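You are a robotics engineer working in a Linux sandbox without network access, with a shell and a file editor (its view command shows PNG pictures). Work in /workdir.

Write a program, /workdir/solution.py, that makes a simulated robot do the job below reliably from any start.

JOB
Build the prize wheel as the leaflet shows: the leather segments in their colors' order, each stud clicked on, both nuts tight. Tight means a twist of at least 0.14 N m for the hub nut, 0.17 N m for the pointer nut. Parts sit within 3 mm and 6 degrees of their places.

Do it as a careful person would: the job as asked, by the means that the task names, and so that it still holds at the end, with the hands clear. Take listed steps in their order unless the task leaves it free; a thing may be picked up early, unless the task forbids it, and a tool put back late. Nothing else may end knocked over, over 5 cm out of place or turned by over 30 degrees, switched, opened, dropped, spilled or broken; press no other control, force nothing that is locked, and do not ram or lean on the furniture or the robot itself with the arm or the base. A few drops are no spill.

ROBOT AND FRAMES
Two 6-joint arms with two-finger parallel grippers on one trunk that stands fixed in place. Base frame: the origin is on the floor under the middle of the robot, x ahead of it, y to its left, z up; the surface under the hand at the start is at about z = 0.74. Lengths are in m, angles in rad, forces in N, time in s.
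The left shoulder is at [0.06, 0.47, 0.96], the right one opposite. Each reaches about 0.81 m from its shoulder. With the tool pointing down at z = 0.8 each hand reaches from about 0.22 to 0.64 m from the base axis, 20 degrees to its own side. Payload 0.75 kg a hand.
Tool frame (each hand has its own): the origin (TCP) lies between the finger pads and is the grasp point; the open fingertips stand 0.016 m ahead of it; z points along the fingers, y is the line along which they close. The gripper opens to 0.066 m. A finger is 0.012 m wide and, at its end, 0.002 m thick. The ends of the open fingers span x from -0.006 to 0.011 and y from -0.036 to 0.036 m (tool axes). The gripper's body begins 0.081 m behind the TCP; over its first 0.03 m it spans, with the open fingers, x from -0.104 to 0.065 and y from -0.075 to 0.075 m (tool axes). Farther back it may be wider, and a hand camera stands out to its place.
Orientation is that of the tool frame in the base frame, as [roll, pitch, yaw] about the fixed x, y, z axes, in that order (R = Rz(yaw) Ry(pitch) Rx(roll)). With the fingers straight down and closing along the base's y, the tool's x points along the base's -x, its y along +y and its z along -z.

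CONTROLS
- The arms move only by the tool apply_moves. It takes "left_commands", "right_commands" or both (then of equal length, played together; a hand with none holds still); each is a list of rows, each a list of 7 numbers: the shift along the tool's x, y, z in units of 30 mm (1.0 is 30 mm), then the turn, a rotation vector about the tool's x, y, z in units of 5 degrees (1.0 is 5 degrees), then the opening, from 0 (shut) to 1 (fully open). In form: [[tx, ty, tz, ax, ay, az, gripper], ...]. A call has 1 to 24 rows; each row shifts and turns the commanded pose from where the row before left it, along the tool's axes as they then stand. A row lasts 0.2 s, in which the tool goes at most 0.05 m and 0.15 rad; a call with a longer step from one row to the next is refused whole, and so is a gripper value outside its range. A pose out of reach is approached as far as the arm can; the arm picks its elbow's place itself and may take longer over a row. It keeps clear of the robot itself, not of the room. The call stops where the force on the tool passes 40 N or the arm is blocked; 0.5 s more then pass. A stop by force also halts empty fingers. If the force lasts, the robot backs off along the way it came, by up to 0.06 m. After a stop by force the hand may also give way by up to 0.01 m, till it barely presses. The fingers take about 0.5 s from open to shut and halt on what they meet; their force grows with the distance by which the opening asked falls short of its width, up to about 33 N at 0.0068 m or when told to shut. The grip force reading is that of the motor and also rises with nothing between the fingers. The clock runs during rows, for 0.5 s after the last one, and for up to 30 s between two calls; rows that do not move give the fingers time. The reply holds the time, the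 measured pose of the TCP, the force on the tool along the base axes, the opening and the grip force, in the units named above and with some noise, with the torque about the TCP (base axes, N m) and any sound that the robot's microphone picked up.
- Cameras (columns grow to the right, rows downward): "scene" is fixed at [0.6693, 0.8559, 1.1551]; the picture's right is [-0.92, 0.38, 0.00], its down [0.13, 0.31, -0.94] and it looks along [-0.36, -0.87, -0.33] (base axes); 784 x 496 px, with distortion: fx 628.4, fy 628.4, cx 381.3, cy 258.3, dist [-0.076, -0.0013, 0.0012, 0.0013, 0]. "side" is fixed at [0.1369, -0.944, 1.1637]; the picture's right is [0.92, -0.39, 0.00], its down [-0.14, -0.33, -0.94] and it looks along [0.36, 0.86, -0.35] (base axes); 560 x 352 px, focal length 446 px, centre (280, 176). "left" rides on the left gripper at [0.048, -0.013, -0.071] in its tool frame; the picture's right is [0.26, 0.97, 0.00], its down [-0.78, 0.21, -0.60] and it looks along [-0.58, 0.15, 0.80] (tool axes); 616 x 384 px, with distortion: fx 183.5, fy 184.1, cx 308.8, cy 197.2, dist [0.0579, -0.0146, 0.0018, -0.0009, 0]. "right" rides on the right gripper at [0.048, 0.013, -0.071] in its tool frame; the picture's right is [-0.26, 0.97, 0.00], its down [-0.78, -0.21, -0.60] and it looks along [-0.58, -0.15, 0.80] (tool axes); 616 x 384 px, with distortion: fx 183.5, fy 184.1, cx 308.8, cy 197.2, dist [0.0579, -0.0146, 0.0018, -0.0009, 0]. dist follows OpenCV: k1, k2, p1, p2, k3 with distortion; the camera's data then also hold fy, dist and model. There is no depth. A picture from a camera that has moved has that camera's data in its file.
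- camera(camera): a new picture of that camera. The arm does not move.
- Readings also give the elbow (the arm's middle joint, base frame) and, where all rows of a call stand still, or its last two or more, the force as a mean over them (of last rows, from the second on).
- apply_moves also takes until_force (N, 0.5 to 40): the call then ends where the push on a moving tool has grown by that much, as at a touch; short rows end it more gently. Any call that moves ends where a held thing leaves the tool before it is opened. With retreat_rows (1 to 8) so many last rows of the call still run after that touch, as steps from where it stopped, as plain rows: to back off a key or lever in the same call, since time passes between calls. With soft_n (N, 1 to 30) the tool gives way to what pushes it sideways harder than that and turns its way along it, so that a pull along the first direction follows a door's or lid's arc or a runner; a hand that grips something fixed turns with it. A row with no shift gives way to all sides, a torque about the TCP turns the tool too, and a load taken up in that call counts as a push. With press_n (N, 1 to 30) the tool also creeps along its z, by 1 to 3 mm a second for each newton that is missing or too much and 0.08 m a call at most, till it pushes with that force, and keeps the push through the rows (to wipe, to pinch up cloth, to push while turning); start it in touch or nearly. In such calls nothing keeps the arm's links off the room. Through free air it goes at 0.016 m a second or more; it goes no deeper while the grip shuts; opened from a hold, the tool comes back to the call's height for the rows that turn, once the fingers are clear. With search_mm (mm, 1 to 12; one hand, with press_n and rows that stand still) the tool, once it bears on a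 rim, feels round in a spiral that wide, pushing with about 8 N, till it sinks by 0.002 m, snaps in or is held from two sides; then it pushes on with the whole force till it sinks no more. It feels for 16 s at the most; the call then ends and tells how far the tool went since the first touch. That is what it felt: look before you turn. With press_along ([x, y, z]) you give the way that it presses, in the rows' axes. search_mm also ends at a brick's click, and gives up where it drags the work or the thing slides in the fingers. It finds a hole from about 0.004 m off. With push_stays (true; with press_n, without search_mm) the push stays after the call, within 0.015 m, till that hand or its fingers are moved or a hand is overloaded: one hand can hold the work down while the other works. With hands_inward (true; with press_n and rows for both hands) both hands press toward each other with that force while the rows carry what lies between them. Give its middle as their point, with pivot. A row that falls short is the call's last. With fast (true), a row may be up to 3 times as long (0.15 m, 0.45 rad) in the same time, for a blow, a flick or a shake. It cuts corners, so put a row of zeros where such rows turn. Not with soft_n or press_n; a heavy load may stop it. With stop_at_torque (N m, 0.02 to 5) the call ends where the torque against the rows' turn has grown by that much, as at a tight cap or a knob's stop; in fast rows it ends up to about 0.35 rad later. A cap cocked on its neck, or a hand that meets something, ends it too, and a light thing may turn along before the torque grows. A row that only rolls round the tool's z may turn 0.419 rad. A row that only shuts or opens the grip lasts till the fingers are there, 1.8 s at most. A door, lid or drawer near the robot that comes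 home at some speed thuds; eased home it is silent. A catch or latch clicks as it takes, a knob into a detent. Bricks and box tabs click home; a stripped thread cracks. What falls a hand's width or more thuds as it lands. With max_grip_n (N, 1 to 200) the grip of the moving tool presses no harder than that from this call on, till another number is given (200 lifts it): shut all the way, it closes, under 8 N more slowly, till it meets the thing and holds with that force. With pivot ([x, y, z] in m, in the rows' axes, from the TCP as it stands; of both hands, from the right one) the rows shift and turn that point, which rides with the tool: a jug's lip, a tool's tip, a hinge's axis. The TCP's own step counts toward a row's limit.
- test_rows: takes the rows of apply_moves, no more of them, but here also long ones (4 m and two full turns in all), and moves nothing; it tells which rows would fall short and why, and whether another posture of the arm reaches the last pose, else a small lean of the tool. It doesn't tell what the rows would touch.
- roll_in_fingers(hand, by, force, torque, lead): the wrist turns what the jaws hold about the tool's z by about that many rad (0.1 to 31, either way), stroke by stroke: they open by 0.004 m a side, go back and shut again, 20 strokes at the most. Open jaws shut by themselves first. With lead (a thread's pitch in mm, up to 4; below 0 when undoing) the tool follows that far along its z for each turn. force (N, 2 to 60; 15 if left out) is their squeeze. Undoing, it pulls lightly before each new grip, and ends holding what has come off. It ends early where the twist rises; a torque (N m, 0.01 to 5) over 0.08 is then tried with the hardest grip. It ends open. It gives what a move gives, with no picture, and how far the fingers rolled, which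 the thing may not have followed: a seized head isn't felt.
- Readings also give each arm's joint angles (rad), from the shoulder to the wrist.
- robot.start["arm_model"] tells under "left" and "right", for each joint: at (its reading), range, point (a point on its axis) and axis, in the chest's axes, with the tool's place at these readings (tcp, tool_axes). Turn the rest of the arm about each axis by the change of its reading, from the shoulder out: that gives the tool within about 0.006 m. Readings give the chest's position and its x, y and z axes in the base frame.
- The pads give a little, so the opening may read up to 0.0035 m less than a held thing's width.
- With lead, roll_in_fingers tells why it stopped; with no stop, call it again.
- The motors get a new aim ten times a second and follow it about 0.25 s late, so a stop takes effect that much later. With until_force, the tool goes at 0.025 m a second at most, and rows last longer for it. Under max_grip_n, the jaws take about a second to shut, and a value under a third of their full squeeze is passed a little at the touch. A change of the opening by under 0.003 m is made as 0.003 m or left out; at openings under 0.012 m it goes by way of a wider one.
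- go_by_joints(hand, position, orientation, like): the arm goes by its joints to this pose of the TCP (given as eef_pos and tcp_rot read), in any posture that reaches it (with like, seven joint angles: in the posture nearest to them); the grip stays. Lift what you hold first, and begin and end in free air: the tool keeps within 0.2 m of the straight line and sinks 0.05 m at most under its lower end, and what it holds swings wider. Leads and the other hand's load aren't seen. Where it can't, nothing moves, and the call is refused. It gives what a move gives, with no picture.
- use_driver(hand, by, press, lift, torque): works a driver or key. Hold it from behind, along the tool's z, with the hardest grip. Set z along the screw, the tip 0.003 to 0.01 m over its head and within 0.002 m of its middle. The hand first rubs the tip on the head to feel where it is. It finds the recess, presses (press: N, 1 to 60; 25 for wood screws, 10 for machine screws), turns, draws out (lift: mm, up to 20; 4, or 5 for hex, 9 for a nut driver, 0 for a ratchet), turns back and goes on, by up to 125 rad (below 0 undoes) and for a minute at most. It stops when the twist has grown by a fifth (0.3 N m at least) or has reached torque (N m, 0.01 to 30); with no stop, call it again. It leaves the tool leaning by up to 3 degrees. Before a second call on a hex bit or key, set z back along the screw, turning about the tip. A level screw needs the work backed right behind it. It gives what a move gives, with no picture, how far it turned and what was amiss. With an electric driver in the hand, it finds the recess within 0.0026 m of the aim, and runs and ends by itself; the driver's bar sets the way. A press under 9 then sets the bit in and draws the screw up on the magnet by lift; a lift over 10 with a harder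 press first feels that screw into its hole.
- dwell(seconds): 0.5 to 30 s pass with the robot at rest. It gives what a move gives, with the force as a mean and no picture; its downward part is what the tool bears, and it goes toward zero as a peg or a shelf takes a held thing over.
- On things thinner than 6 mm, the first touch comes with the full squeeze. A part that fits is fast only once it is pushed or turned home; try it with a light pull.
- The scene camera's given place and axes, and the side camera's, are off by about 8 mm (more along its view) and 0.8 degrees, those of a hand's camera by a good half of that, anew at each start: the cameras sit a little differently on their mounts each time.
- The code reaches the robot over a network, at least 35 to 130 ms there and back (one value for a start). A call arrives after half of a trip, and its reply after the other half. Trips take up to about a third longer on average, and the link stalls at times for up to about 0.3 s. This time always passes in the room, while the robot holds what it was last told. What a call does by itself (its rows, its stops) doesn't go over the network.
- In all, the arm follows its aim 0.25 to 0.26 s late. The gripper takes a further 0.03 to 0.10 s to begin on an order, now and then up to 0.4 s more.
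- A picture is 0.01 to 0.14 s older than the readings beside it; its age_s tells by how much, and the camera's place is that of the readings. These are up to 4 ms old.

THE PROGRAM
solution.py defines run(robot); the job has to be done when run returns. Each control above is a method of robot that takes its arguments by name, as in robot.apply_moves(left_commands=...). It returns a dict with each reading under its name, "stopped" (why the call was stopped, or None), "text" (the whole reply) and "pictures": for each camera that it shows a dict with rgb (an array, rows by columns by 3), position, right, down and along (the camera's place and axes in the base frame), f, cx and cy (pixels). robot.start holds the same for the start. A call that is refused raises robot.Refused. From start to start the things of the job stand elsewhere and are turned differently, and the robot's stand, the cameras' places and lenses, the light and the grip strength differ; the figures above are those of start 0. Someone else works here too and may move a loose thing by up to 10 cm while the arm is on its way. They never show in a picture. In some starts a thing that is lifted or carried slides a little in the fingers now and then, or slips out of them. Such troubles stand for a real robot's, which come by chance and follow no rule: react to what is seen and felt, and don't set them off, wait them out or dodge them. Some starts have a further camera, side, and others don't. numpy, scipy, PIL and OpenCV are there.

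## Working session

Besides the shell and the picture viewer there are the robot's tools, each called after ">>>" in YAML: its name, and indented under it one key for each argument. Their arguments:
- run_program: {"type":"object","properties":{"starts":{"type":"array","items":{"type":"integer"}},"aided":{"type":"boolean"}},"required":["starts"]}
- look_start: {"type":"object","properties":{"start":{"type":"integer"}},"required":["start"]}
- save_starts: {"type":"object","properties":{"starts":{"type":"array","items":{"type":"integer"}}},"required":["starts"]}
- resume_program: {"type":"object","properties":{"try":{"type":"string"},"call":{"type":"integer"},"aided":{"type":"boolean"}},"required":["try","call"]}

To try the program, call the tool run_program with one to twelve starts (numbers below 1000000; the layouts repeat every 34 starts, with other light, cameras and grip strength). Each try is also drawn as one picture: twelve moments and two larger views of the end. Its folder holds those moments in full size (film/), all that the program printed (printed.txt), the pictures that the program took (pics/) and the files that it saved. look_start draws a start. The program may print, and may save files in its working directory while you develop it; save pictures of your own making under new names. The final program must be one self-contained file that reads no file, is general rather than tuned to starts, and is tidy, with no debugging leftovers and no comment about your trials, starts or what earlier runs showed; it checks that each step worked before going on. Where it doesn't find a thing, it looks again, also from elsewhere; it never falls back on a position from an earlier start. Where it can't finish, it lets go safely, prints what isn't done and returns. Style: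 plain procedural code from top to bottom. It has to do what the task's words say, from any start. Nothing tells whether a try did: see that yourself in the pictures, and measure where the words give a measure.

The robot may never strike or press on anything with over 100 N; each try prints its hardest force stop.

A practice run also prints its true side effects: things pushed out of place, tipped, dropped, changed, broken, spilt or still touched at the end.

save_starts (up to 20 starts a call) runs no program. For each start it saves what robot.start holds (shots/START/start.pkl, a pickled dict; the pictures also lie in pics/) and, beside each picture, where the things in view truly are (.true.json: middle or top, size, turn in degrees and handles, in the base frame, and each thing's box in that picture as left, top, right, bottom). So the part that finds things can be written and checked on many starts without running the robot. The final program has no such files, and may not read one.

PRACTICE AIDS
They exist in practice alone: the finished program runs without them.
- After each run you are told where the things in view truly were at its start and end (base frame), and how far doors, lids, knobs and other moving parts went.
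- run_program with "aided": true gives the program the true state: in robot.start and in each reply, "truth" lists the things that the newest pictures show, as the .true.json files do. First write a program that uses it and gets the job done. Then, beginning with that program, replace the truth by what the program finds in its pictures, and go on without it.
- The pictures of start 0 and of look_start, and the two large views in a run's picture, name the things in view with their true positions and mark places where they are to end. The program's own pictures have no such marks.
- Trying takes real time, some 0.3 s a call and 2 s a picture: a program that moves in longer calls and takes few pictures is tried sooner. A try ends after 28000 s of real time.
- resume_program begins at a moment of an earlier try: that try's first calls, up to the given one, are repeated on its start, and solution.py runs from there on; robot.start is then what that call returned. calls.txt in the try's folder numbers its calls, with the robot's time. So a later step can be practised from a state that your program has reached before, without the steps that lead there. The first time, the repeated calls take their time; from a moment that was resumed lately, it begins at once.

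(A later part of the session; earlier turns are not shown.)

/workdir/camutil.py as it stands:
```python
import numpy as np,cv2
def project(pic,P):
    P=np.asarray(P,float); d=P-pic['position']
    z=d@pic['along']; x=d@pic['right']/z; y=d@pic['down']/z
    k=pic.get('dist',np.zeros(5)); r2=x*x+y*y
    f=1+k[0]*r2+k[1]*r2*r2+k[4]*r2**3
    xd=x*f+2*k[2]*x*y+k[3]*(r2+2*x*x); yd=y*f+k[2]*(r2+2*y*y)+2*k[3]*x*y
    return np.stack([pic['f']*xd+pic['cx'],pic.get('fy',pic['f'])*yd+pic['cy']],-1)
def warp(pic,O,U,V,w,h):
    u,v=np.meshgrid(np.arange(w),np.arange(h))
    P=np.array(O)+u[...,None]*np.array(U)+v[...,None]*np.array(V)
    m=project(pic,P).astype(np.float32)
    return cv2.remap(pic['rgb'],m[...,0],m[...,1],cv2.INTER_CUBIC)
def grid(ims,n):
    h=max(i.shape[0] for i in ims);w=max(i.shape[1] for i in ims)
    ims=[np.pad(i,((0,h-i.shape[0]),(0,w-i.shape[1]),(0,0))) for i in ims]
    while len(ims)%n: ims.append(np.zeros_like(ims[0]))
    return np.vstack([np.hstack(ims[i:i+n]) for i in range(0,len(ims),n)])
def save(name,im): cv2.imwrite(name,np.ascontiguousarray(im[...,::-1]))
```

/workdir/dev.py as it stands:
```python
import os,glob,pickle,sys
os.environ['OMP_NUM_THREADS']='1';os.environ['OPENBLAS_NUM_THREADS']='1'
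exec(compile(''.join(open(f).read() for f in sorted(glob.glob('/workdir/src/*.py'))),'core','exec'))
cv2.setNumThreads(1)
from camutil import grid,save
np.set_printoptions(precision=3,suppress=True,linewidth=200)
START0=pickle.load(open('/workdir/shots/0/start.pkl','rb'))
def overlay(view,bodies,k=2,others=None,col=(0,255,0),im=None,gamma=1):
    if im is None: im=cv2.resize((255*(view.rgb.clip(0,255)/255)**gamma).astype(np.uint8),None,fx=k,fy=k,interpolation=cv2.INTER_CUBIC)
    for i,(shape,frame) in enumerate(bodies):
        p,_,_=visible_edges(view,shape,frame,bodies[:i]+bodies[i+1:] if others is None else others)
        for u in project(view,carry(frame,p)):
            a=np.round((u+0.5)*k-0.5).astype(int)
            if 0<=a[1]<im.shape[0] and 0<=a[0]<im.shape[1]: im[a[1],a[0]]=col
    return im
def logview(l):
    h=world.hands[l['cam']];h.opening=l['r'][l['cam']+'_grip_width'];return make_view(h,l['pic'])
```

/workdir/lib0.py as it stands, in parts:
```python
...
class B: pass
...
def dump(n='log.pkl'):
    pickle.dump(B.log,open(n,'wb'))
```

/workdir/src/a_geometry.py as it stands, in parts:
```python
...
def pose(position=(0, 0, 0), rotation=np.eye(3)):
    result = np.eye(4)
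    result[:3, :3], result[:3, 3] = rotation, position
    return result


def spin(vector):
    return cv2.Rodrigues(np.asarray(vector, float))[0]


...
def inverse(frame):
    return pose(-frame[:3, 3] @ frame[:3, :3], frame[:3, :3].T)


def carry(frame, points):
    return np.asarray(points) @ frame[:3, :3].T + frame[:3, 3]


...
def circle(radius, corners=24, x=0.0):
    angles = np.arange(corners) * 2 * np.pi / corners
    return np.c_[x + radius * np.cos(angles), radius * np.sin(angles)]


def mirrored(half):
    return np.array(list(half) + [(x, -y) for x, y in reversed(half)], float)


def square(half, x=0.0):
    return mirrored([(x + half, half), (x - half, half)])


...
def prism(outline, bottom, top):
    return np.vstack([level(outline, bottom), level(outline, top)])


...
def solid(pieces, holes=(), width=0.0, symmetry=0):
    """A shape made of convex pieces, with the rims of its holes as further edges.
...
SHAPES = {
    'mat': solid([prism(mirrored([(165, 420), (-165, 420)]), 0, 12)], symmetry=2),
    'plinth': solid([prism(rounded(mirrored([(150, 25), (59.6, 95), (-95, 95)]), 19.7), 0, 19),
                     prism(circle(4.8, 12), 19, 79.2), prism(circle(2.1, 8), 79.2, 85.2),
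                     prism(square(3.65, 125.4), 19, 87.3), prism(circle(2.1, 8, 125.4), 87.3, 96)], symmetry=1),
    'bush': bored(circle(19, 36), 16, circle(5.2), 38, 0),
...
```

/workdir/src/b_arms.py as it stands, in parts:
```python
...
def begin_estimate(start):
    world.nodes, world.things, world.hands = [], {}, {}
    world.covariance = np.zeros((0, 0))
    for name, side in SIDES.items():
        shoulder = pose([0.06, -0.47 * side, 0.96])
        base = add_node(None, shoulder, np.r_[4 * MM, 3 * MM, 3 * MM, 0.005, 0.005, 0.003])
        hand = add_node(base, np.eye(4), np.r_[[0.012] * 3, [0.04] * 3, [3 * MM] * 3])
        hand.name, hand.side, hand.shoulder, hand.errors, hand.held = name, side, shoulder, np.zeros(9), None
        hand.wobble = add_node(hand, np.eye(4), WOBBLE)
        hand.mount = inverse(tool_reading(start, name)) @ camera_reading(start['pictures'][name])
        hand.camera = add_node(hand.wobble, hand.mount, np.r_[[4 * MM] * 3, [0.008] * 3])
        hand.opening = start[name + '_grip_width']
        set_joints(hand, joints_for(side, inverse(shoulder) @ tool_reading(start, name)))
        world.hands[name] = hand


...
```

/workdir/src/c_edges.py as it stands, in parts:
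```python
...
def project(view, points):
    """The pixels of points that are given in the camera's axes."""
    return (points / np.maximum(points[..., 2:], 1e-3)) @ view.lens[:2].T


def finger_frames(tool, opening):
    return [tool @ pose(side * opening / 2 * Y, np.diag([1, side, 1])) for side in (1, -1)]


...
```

View /workdir/v/a.png

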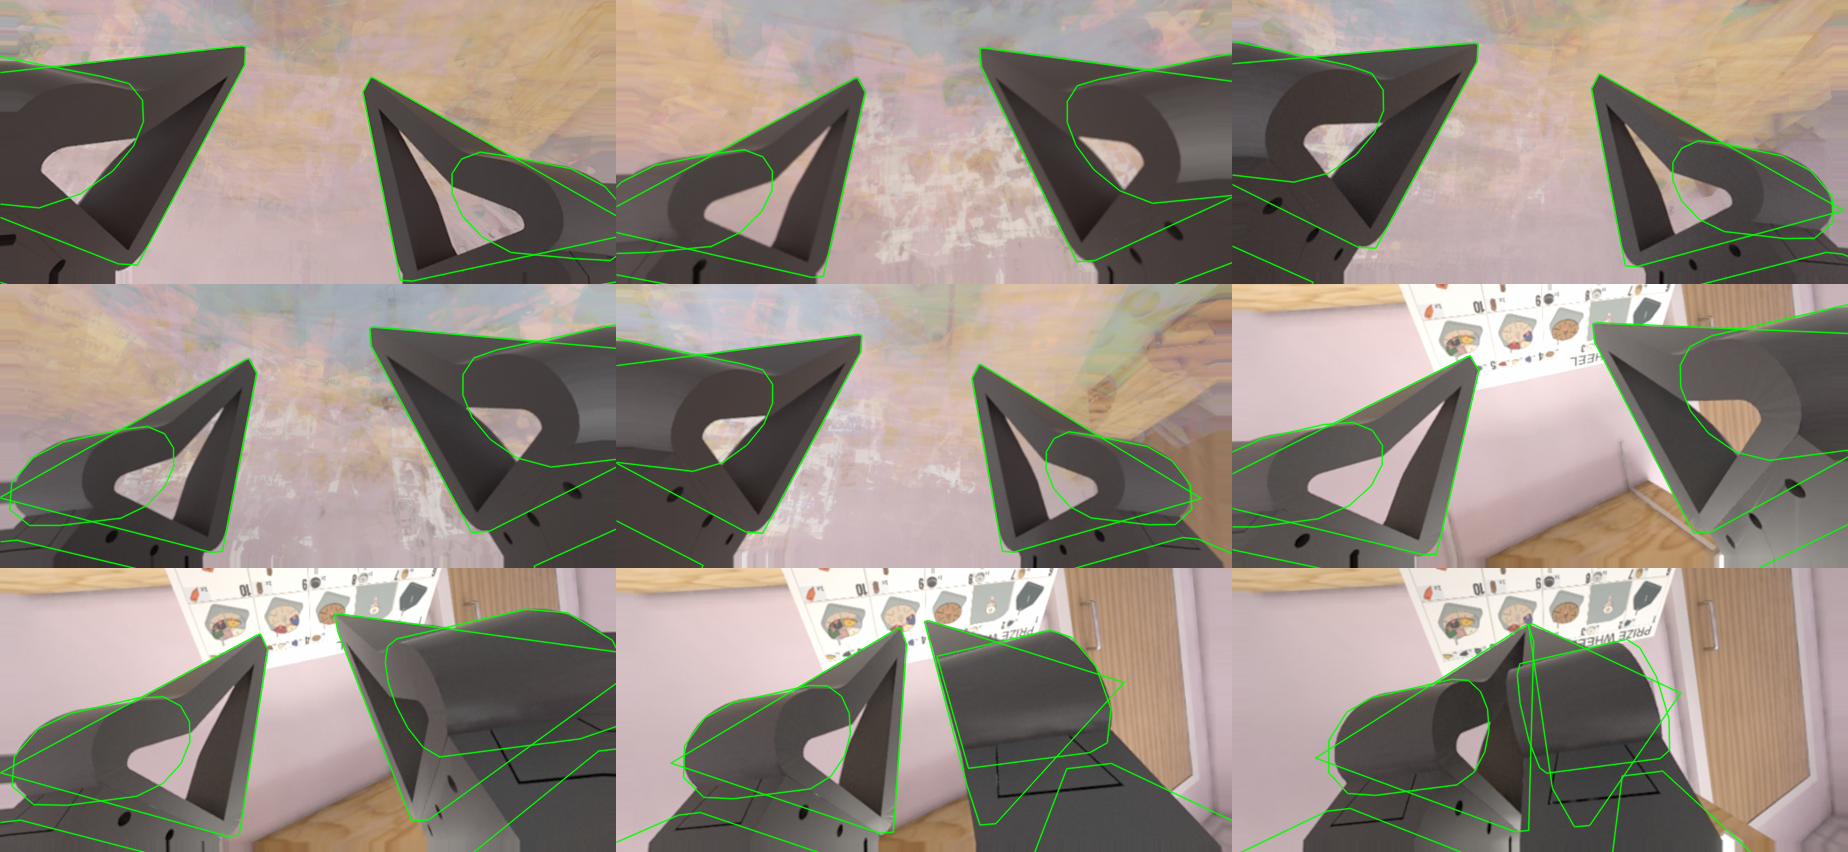

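```bash
cd /workdir && python3 - <<'E'
s=open('src/a_geometry.py').read()
s+='''

# One finger in the tool's axes, with y counted outward from its pad.
BLADE = np.array([(-1.2, 0.1, 16), (8.9, 0.1, 16), (-1.2, 2.1, 16), (8.9, 2.1, 16),
                  (-27.1, 7.2, -57), (12, 7.2, -57), (-27.1, 11.8, -57), (25, 28.7, -57)])
KNUCKLE = np.array([(x + 17.5, y, z - 49.7) for x, z in circle(10.5, 10) for y in (7, 27)])
FINGER_ROOT = np.array([(x, y, z) for x, z in ((-28, -57), (24, -57), (-32, -81), (36, -81)) for y in (7, 28)])
CUBE = np.array(list(itertools.product((-1, 1), repeat=3)))
FINGER = solid([(piece[:, None] + 0.9 * CUBE).reshape(-1, 3) for piece in (BLADE, KNUCKLE, FINGER_ROOT)])
'''
open('src/a_geometry.py','w').write(s)
E
cat > colours.py <<'E'
from dev import *
begin_estimate(START0)
def sil(view,shape,frame):
    m=np.zeros(view.inside.shape,np.uint8)
    for h in shape.hulls:
        p=carry(frame,h.points)
        if (p[:,2]<0.004).any():
            a=carry(frame,shape.ends).reshape(-1,2,3);t=np.linspace(0,1,60)[:,None,None];p=(a[:,0]*t+a[:,1]*(1-t)).reshape(-1,3) if len(shape.hulls)==1 else p;p=p[p[:,2]>0.004]
            if len(p)<3: continue
        cv2.fillConvexPoly(m,cv2.convexHull((project(view,p)*4).astype(np.int32)),1,8,2)
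    return m
MATS={35:(.431,-.06),45:(.481,-.06),51:(.481,.04),52:(.431,-.16),54:(.481,-.21),55:(.481,.04),57:(.431,-.01),64:(.481,-.06)}
out=[]
for s in MATS:
    V,o,g=pickle.load(open(f'ba_{s}.pkl','rb'));L=pickle.load(open(f'runs/008_start{s}/log.pkl','rb'))
    T=[t for t in L[0]['truth'] if not t['tilt'] and 'stud' not in t['name']];B=[]
    for t,(n,x) in zip(T,o): B.append((t['name'].split()[0] if n=='segment' else n,SHAPES[n],pose(x[:3],spin(x[3]*Z))))
    for t in L[0]['truth']:
        if 'stud' in t['name'] and not t['tilt']: B.append(('stud',SHAPES['stud'],pose(t['centre'][:2]+[t['foot_top_z'][0]])))
    for v in V:
        l=[l for l in L if l['r']['time']==v['r']['time']][0];view=logview(l);C=inverse(pose(*v['true']))
        lab={};cover=np.zeros(view.inside.shape,np.uint8);cover[~view.inside]=1
        for F in finger_frames(inverse(view.hand.mount),0.066): cover|=cv2.dilate(sil(view,FINGER,F),np.ones((41,41)))
        for n,sh,F in sorted(B,key=lambda b:(b[0]!='post',b[0] in('plinth','disc'))):
            m=sil(view,sh,C@F);lab[n]=lab.get(n,False)|((cv2.erode(m,np.ones((3,3)))>0)&(cover==0));cover|=cv2.dilate(m,np.ones((5,5)))
        m=sil(view,SHAPES['mat'],C@pose([*MATS[s],0.74]));lab['mat']=(cv2.erode(m,np.ones((9,9)))>0)&(cover==0)
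        tb=solid([prism(mirrored([(175,520),(-195,520)]),0,1)]);lab['wood']=(sil(view,tb,C@pose([MATS[s][0],MATS[s][1]+.03,.739]))>0)&(cover==0)&(cv2.dilate(m,np.ones((5,5)))==0)
        if lab['mat'].sum()<500: continue
        out.append((s,v['cam'],{n:view.rgb[m][::max(1,m.sum()//400)] for n,m in lab.items() if m.sum()>20}))
pickle.dump(out,open('colours.pkl','wb'))
for s,h,d in out[::9]: print(s,h,np.median(d['mat'],0).round(),np.median(d['wood'],0).round() if 'wood' in d else '')
E
python3 colours.py; cat > colours2.py <<'E'
from dev import *
out=pickle.load(open('colours.pkl','rb'));F={}
def feat(c,ref):
    l=np.log((c.clip(0)+8)/(ref+8));return np.c_[l.mean(1),l[:,0]-l[:,1],l[:,1]-l[:,2]]
for s,h,d in out:
    ref=np.median(d['mat'],0)
    for n,c in d.items(): F.setdefault(n,[]).append(feat(c,ref))
ims=[np.full((700,900,3),255,np.uint8) for _ in range(2)]
for n,f in F.items():
    a=np.vstack(f);print(n,len(f),np.percentile(a,[5,50,95],axis=0).T.round(2).tolist())
    a=a[np.random.permutation(len(a))[:2500]];l=a[:,:1]+np.c_[(2*a[:,1]+a[:,2])/3,(a[:,2]-a[:,1])/3,(-a[:,1]-2*a[:,2])/3];col=(np.exp(l)*[125,133,150]-8).clip(0,240)
    for im,u in zip(ims,(np.c_[300+a[:,1]*350,550-a[:,2]*350],np.c_[300+(a[:,1]+a[:,2])*280,230-a[:,0]*280])):
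        for p,c in zip(u,col): cv2.circle(im,tuple(p.astype(int).tolist()),1,c.tolist(),-1)
for n,f in F.items():
    a=np.median(np.vstack(f),0)
    cv2.putText(ims[0],n,(int(300+a[1]*350),int(550-a[2]*350)),0,0.5,(255,0,255),1);cv2.putText(ims[1],n,(int(300+(a[1]+a[2])*280),int(230-a[0]*280)),0,0.5,(255,0,255),1)
save('v/a.png',grid(ims,2))
E
python3 colours2.py
```

```text
35 left [123. 127. 138.] [179. 136.  88.]
35 left [119. 123. 135.] [200. 154.  98.]
35 right [131. 134. 143.] [219. 161.  99.]
45 left [139. 149. 163.] [206. 162. 106.]
45 left [124. 130. 142.] [207. 163. 108.]
45 right [126. 137. 151.] [191. 153. 104.]
45 right [125. 137. 151.] [213. 172. 113.]
51 left [140. 150. 165.] [226. 182. 118.]
51 right [182. 178. 188.] [254. 215. 147.]
51 right [156. 155. 165.] [254. 198. 128.]
52 left [100. 103. 114.] [171. 132.  86.]
52 right [120. 127. 142.] [191. 150. 103.]
52 right [113. 120. 135.] [176. 138.  93.]
54 left [126. 135. 144.] [178. 137.  82.]
54 left [123. 132. 141.] [199. 159. 102.]
54 right [123. 130. 139.] [210. 163. 107.]
55 left [147. 149. 162.] [220. 168. 110.]
55 right [139. 145. 160.] [195. 151. 106.]
55 right [162. 167. 184.] [254. 208. 150.]
57 left [139. 148. 163.] [215. 170. 110.]
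57 right [129. 133. 144.] [195. 148.  96.]
57 right [129. 133. 142.] [212. 161. 106.]
64 left [121. 130. 141.] [174. 139.  90.]
64 right [142. 148. 157.] [224. 177. 120.]
64 right [141. 148. 156.] [226. 177. 118.]
post 69 [[-1.22, -0.71, -0.1], [0.17, 0.38, 0.46], [0.1, 0.38, 0.5]]
bush 60 [[-0.5, 0.45, 0.58], [0.02, 0.1, 0.13], [0.08, 0.12, 0.14]]
stud 58 [[-1.08, -0.62, 0.16], [0.06, 0.29, 0.51], [0.09, 0.62, 1.05]]
plinth 186 [[-1.4, -0.5, -0.21], [-0.12, -0.03, 0.03], [-0.02, 0.05, 0.08]]
disc 139 [[-0.95, -0.39, -0.12], [0.31, 0.41, 0.5], [0.26, 0.44, 0.67]]
mat 222 [[-0.21, -0.0, 0.09], [-0.01, 0.0, 0.02], [-0.01, 0.0, 0.01]]
wood 220 [[-0.27, 0.04, 0.25], [0.21, 0.28, 0.37], [0.35, 0.48, 0.62]]
green 72 [[-1.44, -0.55, -0.2], [-0.56, -0.4, -0.14], [0.28, 0.47, 0.57]]
cover 105 [[-0.68, -0.27, 0.58], [-0.01, 0.09, 0.23], [-0.02, 0.06, 0.11]]
arrow 131 [[-1.13, -0.23, 0.08], [0.48, 0.75, 0.91], [0.23, 0.57, 0.87]]
red 129 [[-1.56, -0.65, -0.27], [0.6, 1.14, 1.39], [0.01, 0.13, 0.17]]
blue 109 [[-1.37, -0.45, -0.17], [-0.4, -0.24, -0.05], [-0.44, -0.36, -0.17]]
yellow 67 [[-0.98, -0.32, -0.11], [0.3, 0.36, 0.4], [0.7, 1.25, 1.63]]
black 60 [[-1.93, -1.06, -0.47], [0.05, 0.14, 0.21], [-0.01, 0.09, 0.16]]
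cream 50 [[-0.5, 0.29, 0.39], [0.09, 0.18, 0.21], [0.22, 0.28, 0.32]]
```

View /workdir/v/a.png

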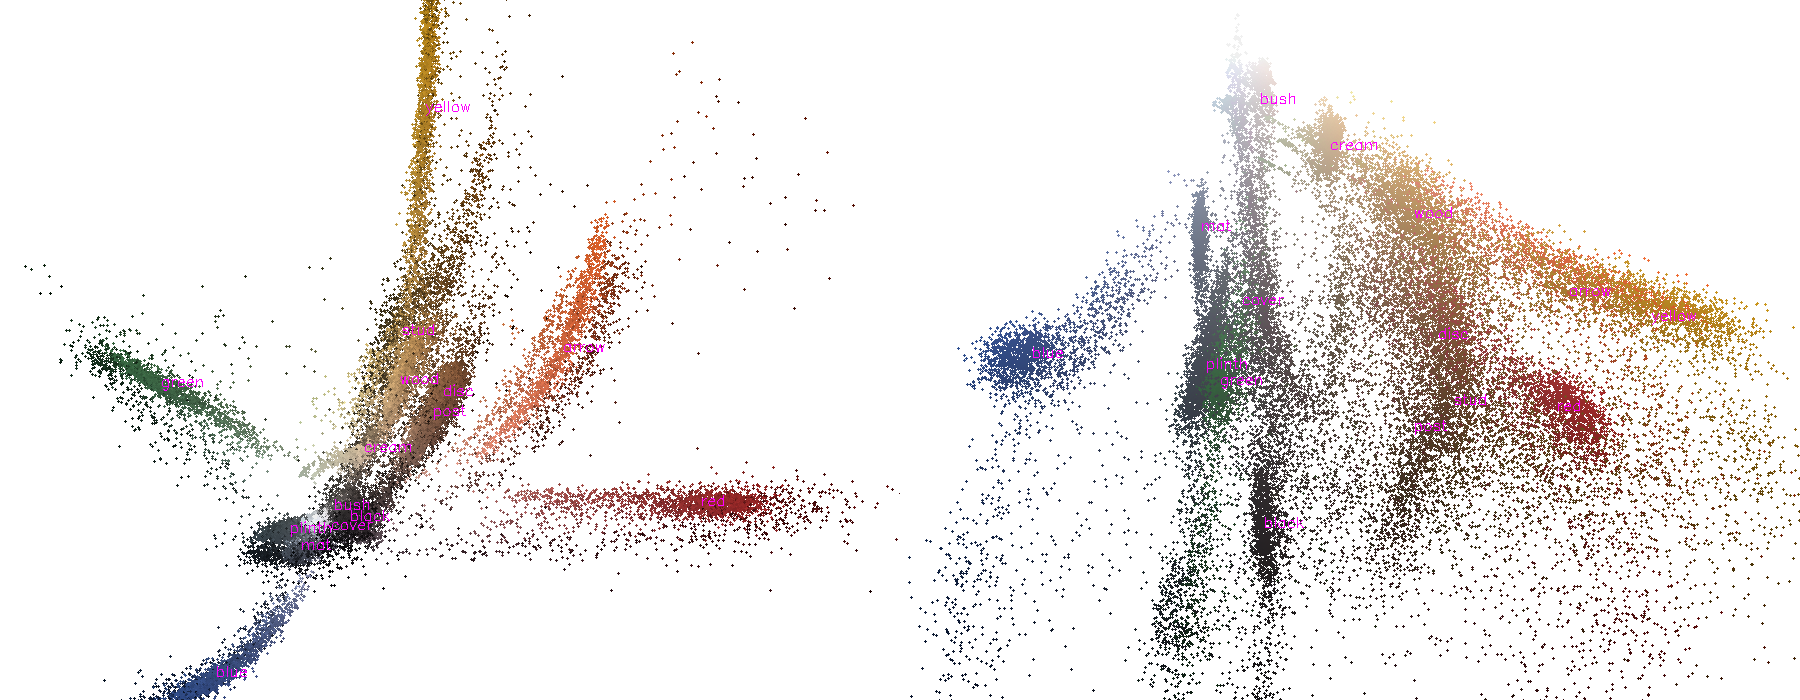

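```bash
cd /workdir && cat > colours3.py <<'E'
from dev import *
out=pickle.load(open('colours.pkl','rb'));F={}
def feat(c,ref):
    l=np.log((c.clip(0)+8)/(ref+8));return np.c_[l.mean(1),l[:,0]-l[:,1],l[:,1]-l[:,2]]
for s,h,d in out:
    ref=np.median(d['mat'],0)
    for n,c in d.items(): F.setdefault({'post':'brown','disc':'brown','bush':'silver','cover':'silver','stud':'brass','arrow':'orange','plinth':'slate'}.get(n,n),[]).append(feat(c,ref))
C={}
for n,f in F.items():
    a=np.vstack(f);k=np.ones(len(a),bool)
    for i in range(5):
        m=a[k].mean(0);c=np.cov(a[k].T);d=((a-m)@np.linalg.inv(c)*(a-m)).sum(1);k=d<np.percentile(d,96)
    c=c*1.2+np.diag([.06,.012,.012])**2;L=np.linalg.cholesky(c);C[n]=(m,L)
    print(f"    '{n}': (({m[0]:.2f}, {m[1]:.2f}, {m[2]:.2f}), ({', '.join('%.3f'%x for x in L[np.tril_indices(3)])})),")
for n,f in F.items():
    a=np.vstack(f);sc=np.array([np.square(np.linalg.solve(L,(a-m).T)).sum(0)/2+np.log(np.diag(L)).sum() for m,L in C.values()]);b=np.bincount(sc.argmin(0),minlength=len(C))/len(a)
    print(n,{k:round(float(x),2) for k,x in zip(C,b) if x>0.01})
E
python3 colours3.py
```

```text
    'brown': ((-0.51, 0.39, 0.41), (0.318, -0.008, 0.070, -0.002, 0.106, 0.058)),
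    'silver': ((-0.01, 0.09, 0.07), (0.482, -0.006, 0.068, 0.028, 0.027, 0.033)),
    'brass': ((-0.54, 0.29, 0.59), (0.416, -0.052, 0.126, -0.100, 0.247, 0.101)),
    'slate': ((-0.57, -0.04, 0.04), (0.362, 0.035, 0.033, 0.023, -0.001, 0.021)),
    'mat': ((-0.01, -0.00, 0.00), (0.097, -0.001, 0.015, 0.001, -0.001, 0.015)),
    'wood': ((0.03, 0.29, 0.48), (0.171, -0.032, 0.035, -0.047, 0.049, 0.054)),
    'green': ((-0.64, -0.38, 0.45), (0.387, 0.083, 0.103, -0.031, -0.071, 0.041)),
    'orange': ((-0.33, 0.73, 0.57), (0.383, -0.065, 0.113, -0.042, 0.174, 0.087)),
    'red': ((-0.72, 1.09, 0.12), (0.390, -0.131, 0.205, 0.019, 0.021, 0.036)),
    'blue': ((-0.53, -0.23, -0.34), (0.341, 0.064, 0.088, 0.043, 0.066, 0.034)),
    'yellow': ((-0.40, 0.36, 1.24), (0.294, -0.013, 0.028, -0.130, 0.173, 0.203)),
    'black': ((-1.10, 0.14, 0.08), (0.442, 0.003, 0.045, 0.027, 0.021, 0.036)),
    'cream': ((0.16, 0.17, 0.28), (0.311, -0.008, 0.036, -0.001, 0.017, 0.025)),
brown {'brown': 0.92, 'brass': 0.03, 'black': 0.03}
silver {'brown': 0.02, 'silver': 0.87, 'slate': 0.03, 'black': 0.07}
brass {'brown': 0.02, 'silver': 0.02, 'brass': 0.77, 'slate': 0.01, 'mat': 0.03, 'wood': 0.08, 'yellow': 0.02, 'black': 0.04, 'cream': 0.02}
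slate {'silver': 0.02, 'slate': 0.97, 'black': 0.01}
mat {'silver': 0.02, 'mat': 0.97}
wood {'brass': 0.04, 'wood': 0.92, 'cream': 0.03}
green {'green': 0.98}
orange {'silver': 0.01, 'orange': 0.97}
red {'red': 0.98}
blue {'blue': 0.98}
yellow {'brass': 0.07, 'yellow': 0.93}
black {'brown': 0.02, 'silver': 0.03, 'black': 0.93}
cream {'brass': 0.04, 'green': 0.01, 'black': 0.03, 'cream': 0.92}
```

```bash
cd /workdir && cat > src/d_search.py <<'E'


# ---------------------------------------------------------------- finding parts by their colour

# Brightness, red over green and green over blue, as logarithms relative to the mat: mean and Cholesky factor.
COLOURS = {
    'mat': ((-0.01, 0.00, 0.00), (0.097, -0.001, 0.015, 0.001, -0.001, 0.015)),
    'wood': ((0.03, 0.29, 0.48), (0.171, -0.032, 0.035, -0.047, 0.049, 0.054)),
    'slate': ((-0.57, -0.04, 0.04), (0.362, 0.035, 0.033, 0.023, -0.001, 0.021)),
    'brown': ((-0.51, 0.39, 0.41), (0.318, -0.008, 0.070, -0.002, 0.106, 0.058)),
    'silver': ((-0.01, 0.09, 0.07), (0.482, -0.006, 0.068, 0.028, 0.027, 0.033)),
    'brass': ((-0.54, 0.29, 0.59), (0.416, -0.052, 0.126, -0.100, 0.247, 0.101)),
    'orange': ((-0.33, 0.73, 0.57), (0.383, -0.065, 0.113, -0.042, 0.174, 0.087)),
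    'red': ((-0.72, 1.09, 0.12), (0.390, -0.131, 0.205, 0.019, 0.021, 0.036)),
    'green': ((-0.64, -0.38, 0.45), (0.387, 0.083, 0.103, -0.031, -0.071, 0.041)),
    'black': ((-1.10, 0.14, 0.08), (0.442, 0.003, 0.045, 0.027, 0.021, 0.036)),
    'yellow': ((-0.40, 0.36, 1.24), (0.294, -0.013, 0.028, -0.130, 0.173, 0.203)),
    'blue': ((-0.53, -0.23, -0.34), (0.341, 0.064, 0.088, 0.043, 0.066, 0.034)),
    'cream': ((0.16, 0.17, 0.28), (0.311, -0.008, 0.036, -0.001, 0.017, 0.025)),
}


def colour_map(view):
    """The name of each pixel's colour."""
    if view.colours is None:
        tones = np.log(cv2.GaussianBlur(view.rgb, (0, 0), 0.6).clip(0) + 8) @ np.float32(
            [[1 / 3, 1, 0], [1 / 3, -1, 1], [1 / 3, 0, -1]])
        bluish = tones[(abs(tones[..., 1] + 0.035) < 0.06) & (abs(tones[..., 2] + 0.09) < 0.055) & view.inside]
        bluish = bluish[bluish[:, 0] > 4.4]
        if len(bluish) > 1500:
            view.hand.mat_tone = np.median(bluish[bluish[:, 0] > np.percentile(bluish[:, 0], 80) - 0.2], 0)
        costs = []
        for mean, spread in COLOURS.values():
            factor = np.zeros((3, 3), np.float32)
            factor[np.tril_indices(3)] = spread
            scaled = (tones - np.float32(view.hand.mat_tone + mean)) @ np.linalg.inv(factor).T
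            costs.append(np.einsum('ijk,ijk->ij', scaled, scaled) / 2 + np.log(factor.diagonal()).sum())
        view.colours = np.argmin(costs, 0).astype(np.uint8)
    return view.colours
E
sed -i "s/        hand.opening = start\[name + '_grip_width'\]/        hand.opening, hand.mat_tone = start[name + '_grip_width'], np.array([4.95, -0.04, -0.08])/" src/b_arms.py
cat > t1.py <<'E'
from dev import *
begin_estimate(START0)
PAL=np.array([(120,130,170),(220,190,140),(0,90,90),(120,60,20),(255,255,255),(255,0,255),(255,120,0),(255,0,0),(0,200,0),(0,0,0),(255,255,0),(0,0,255),(0,255,255)],np.uint8)
ims=[]
import time
for s,idx in ((45,(0,1,2)),(51,(0,1,16)),(64,(0,1,17))):
    L=pickle.load(open(f'runs/008_start{s}/log.pkl','rb'))
    vs=[logview(L[i]) for i in idx];t=time.time()
    ims+=[v.rgb.clip(0,255).astype(np.uint8)[:230] for v in vs]+[PAL[colour_map(v)][:230] for v in vs];print(time.time()-t)
save('v/a.png',grid(ims,3))
E
python3 t1.py
```

```text
0.3670988082885742
0.3290717601776123
0.3351731300354004
```

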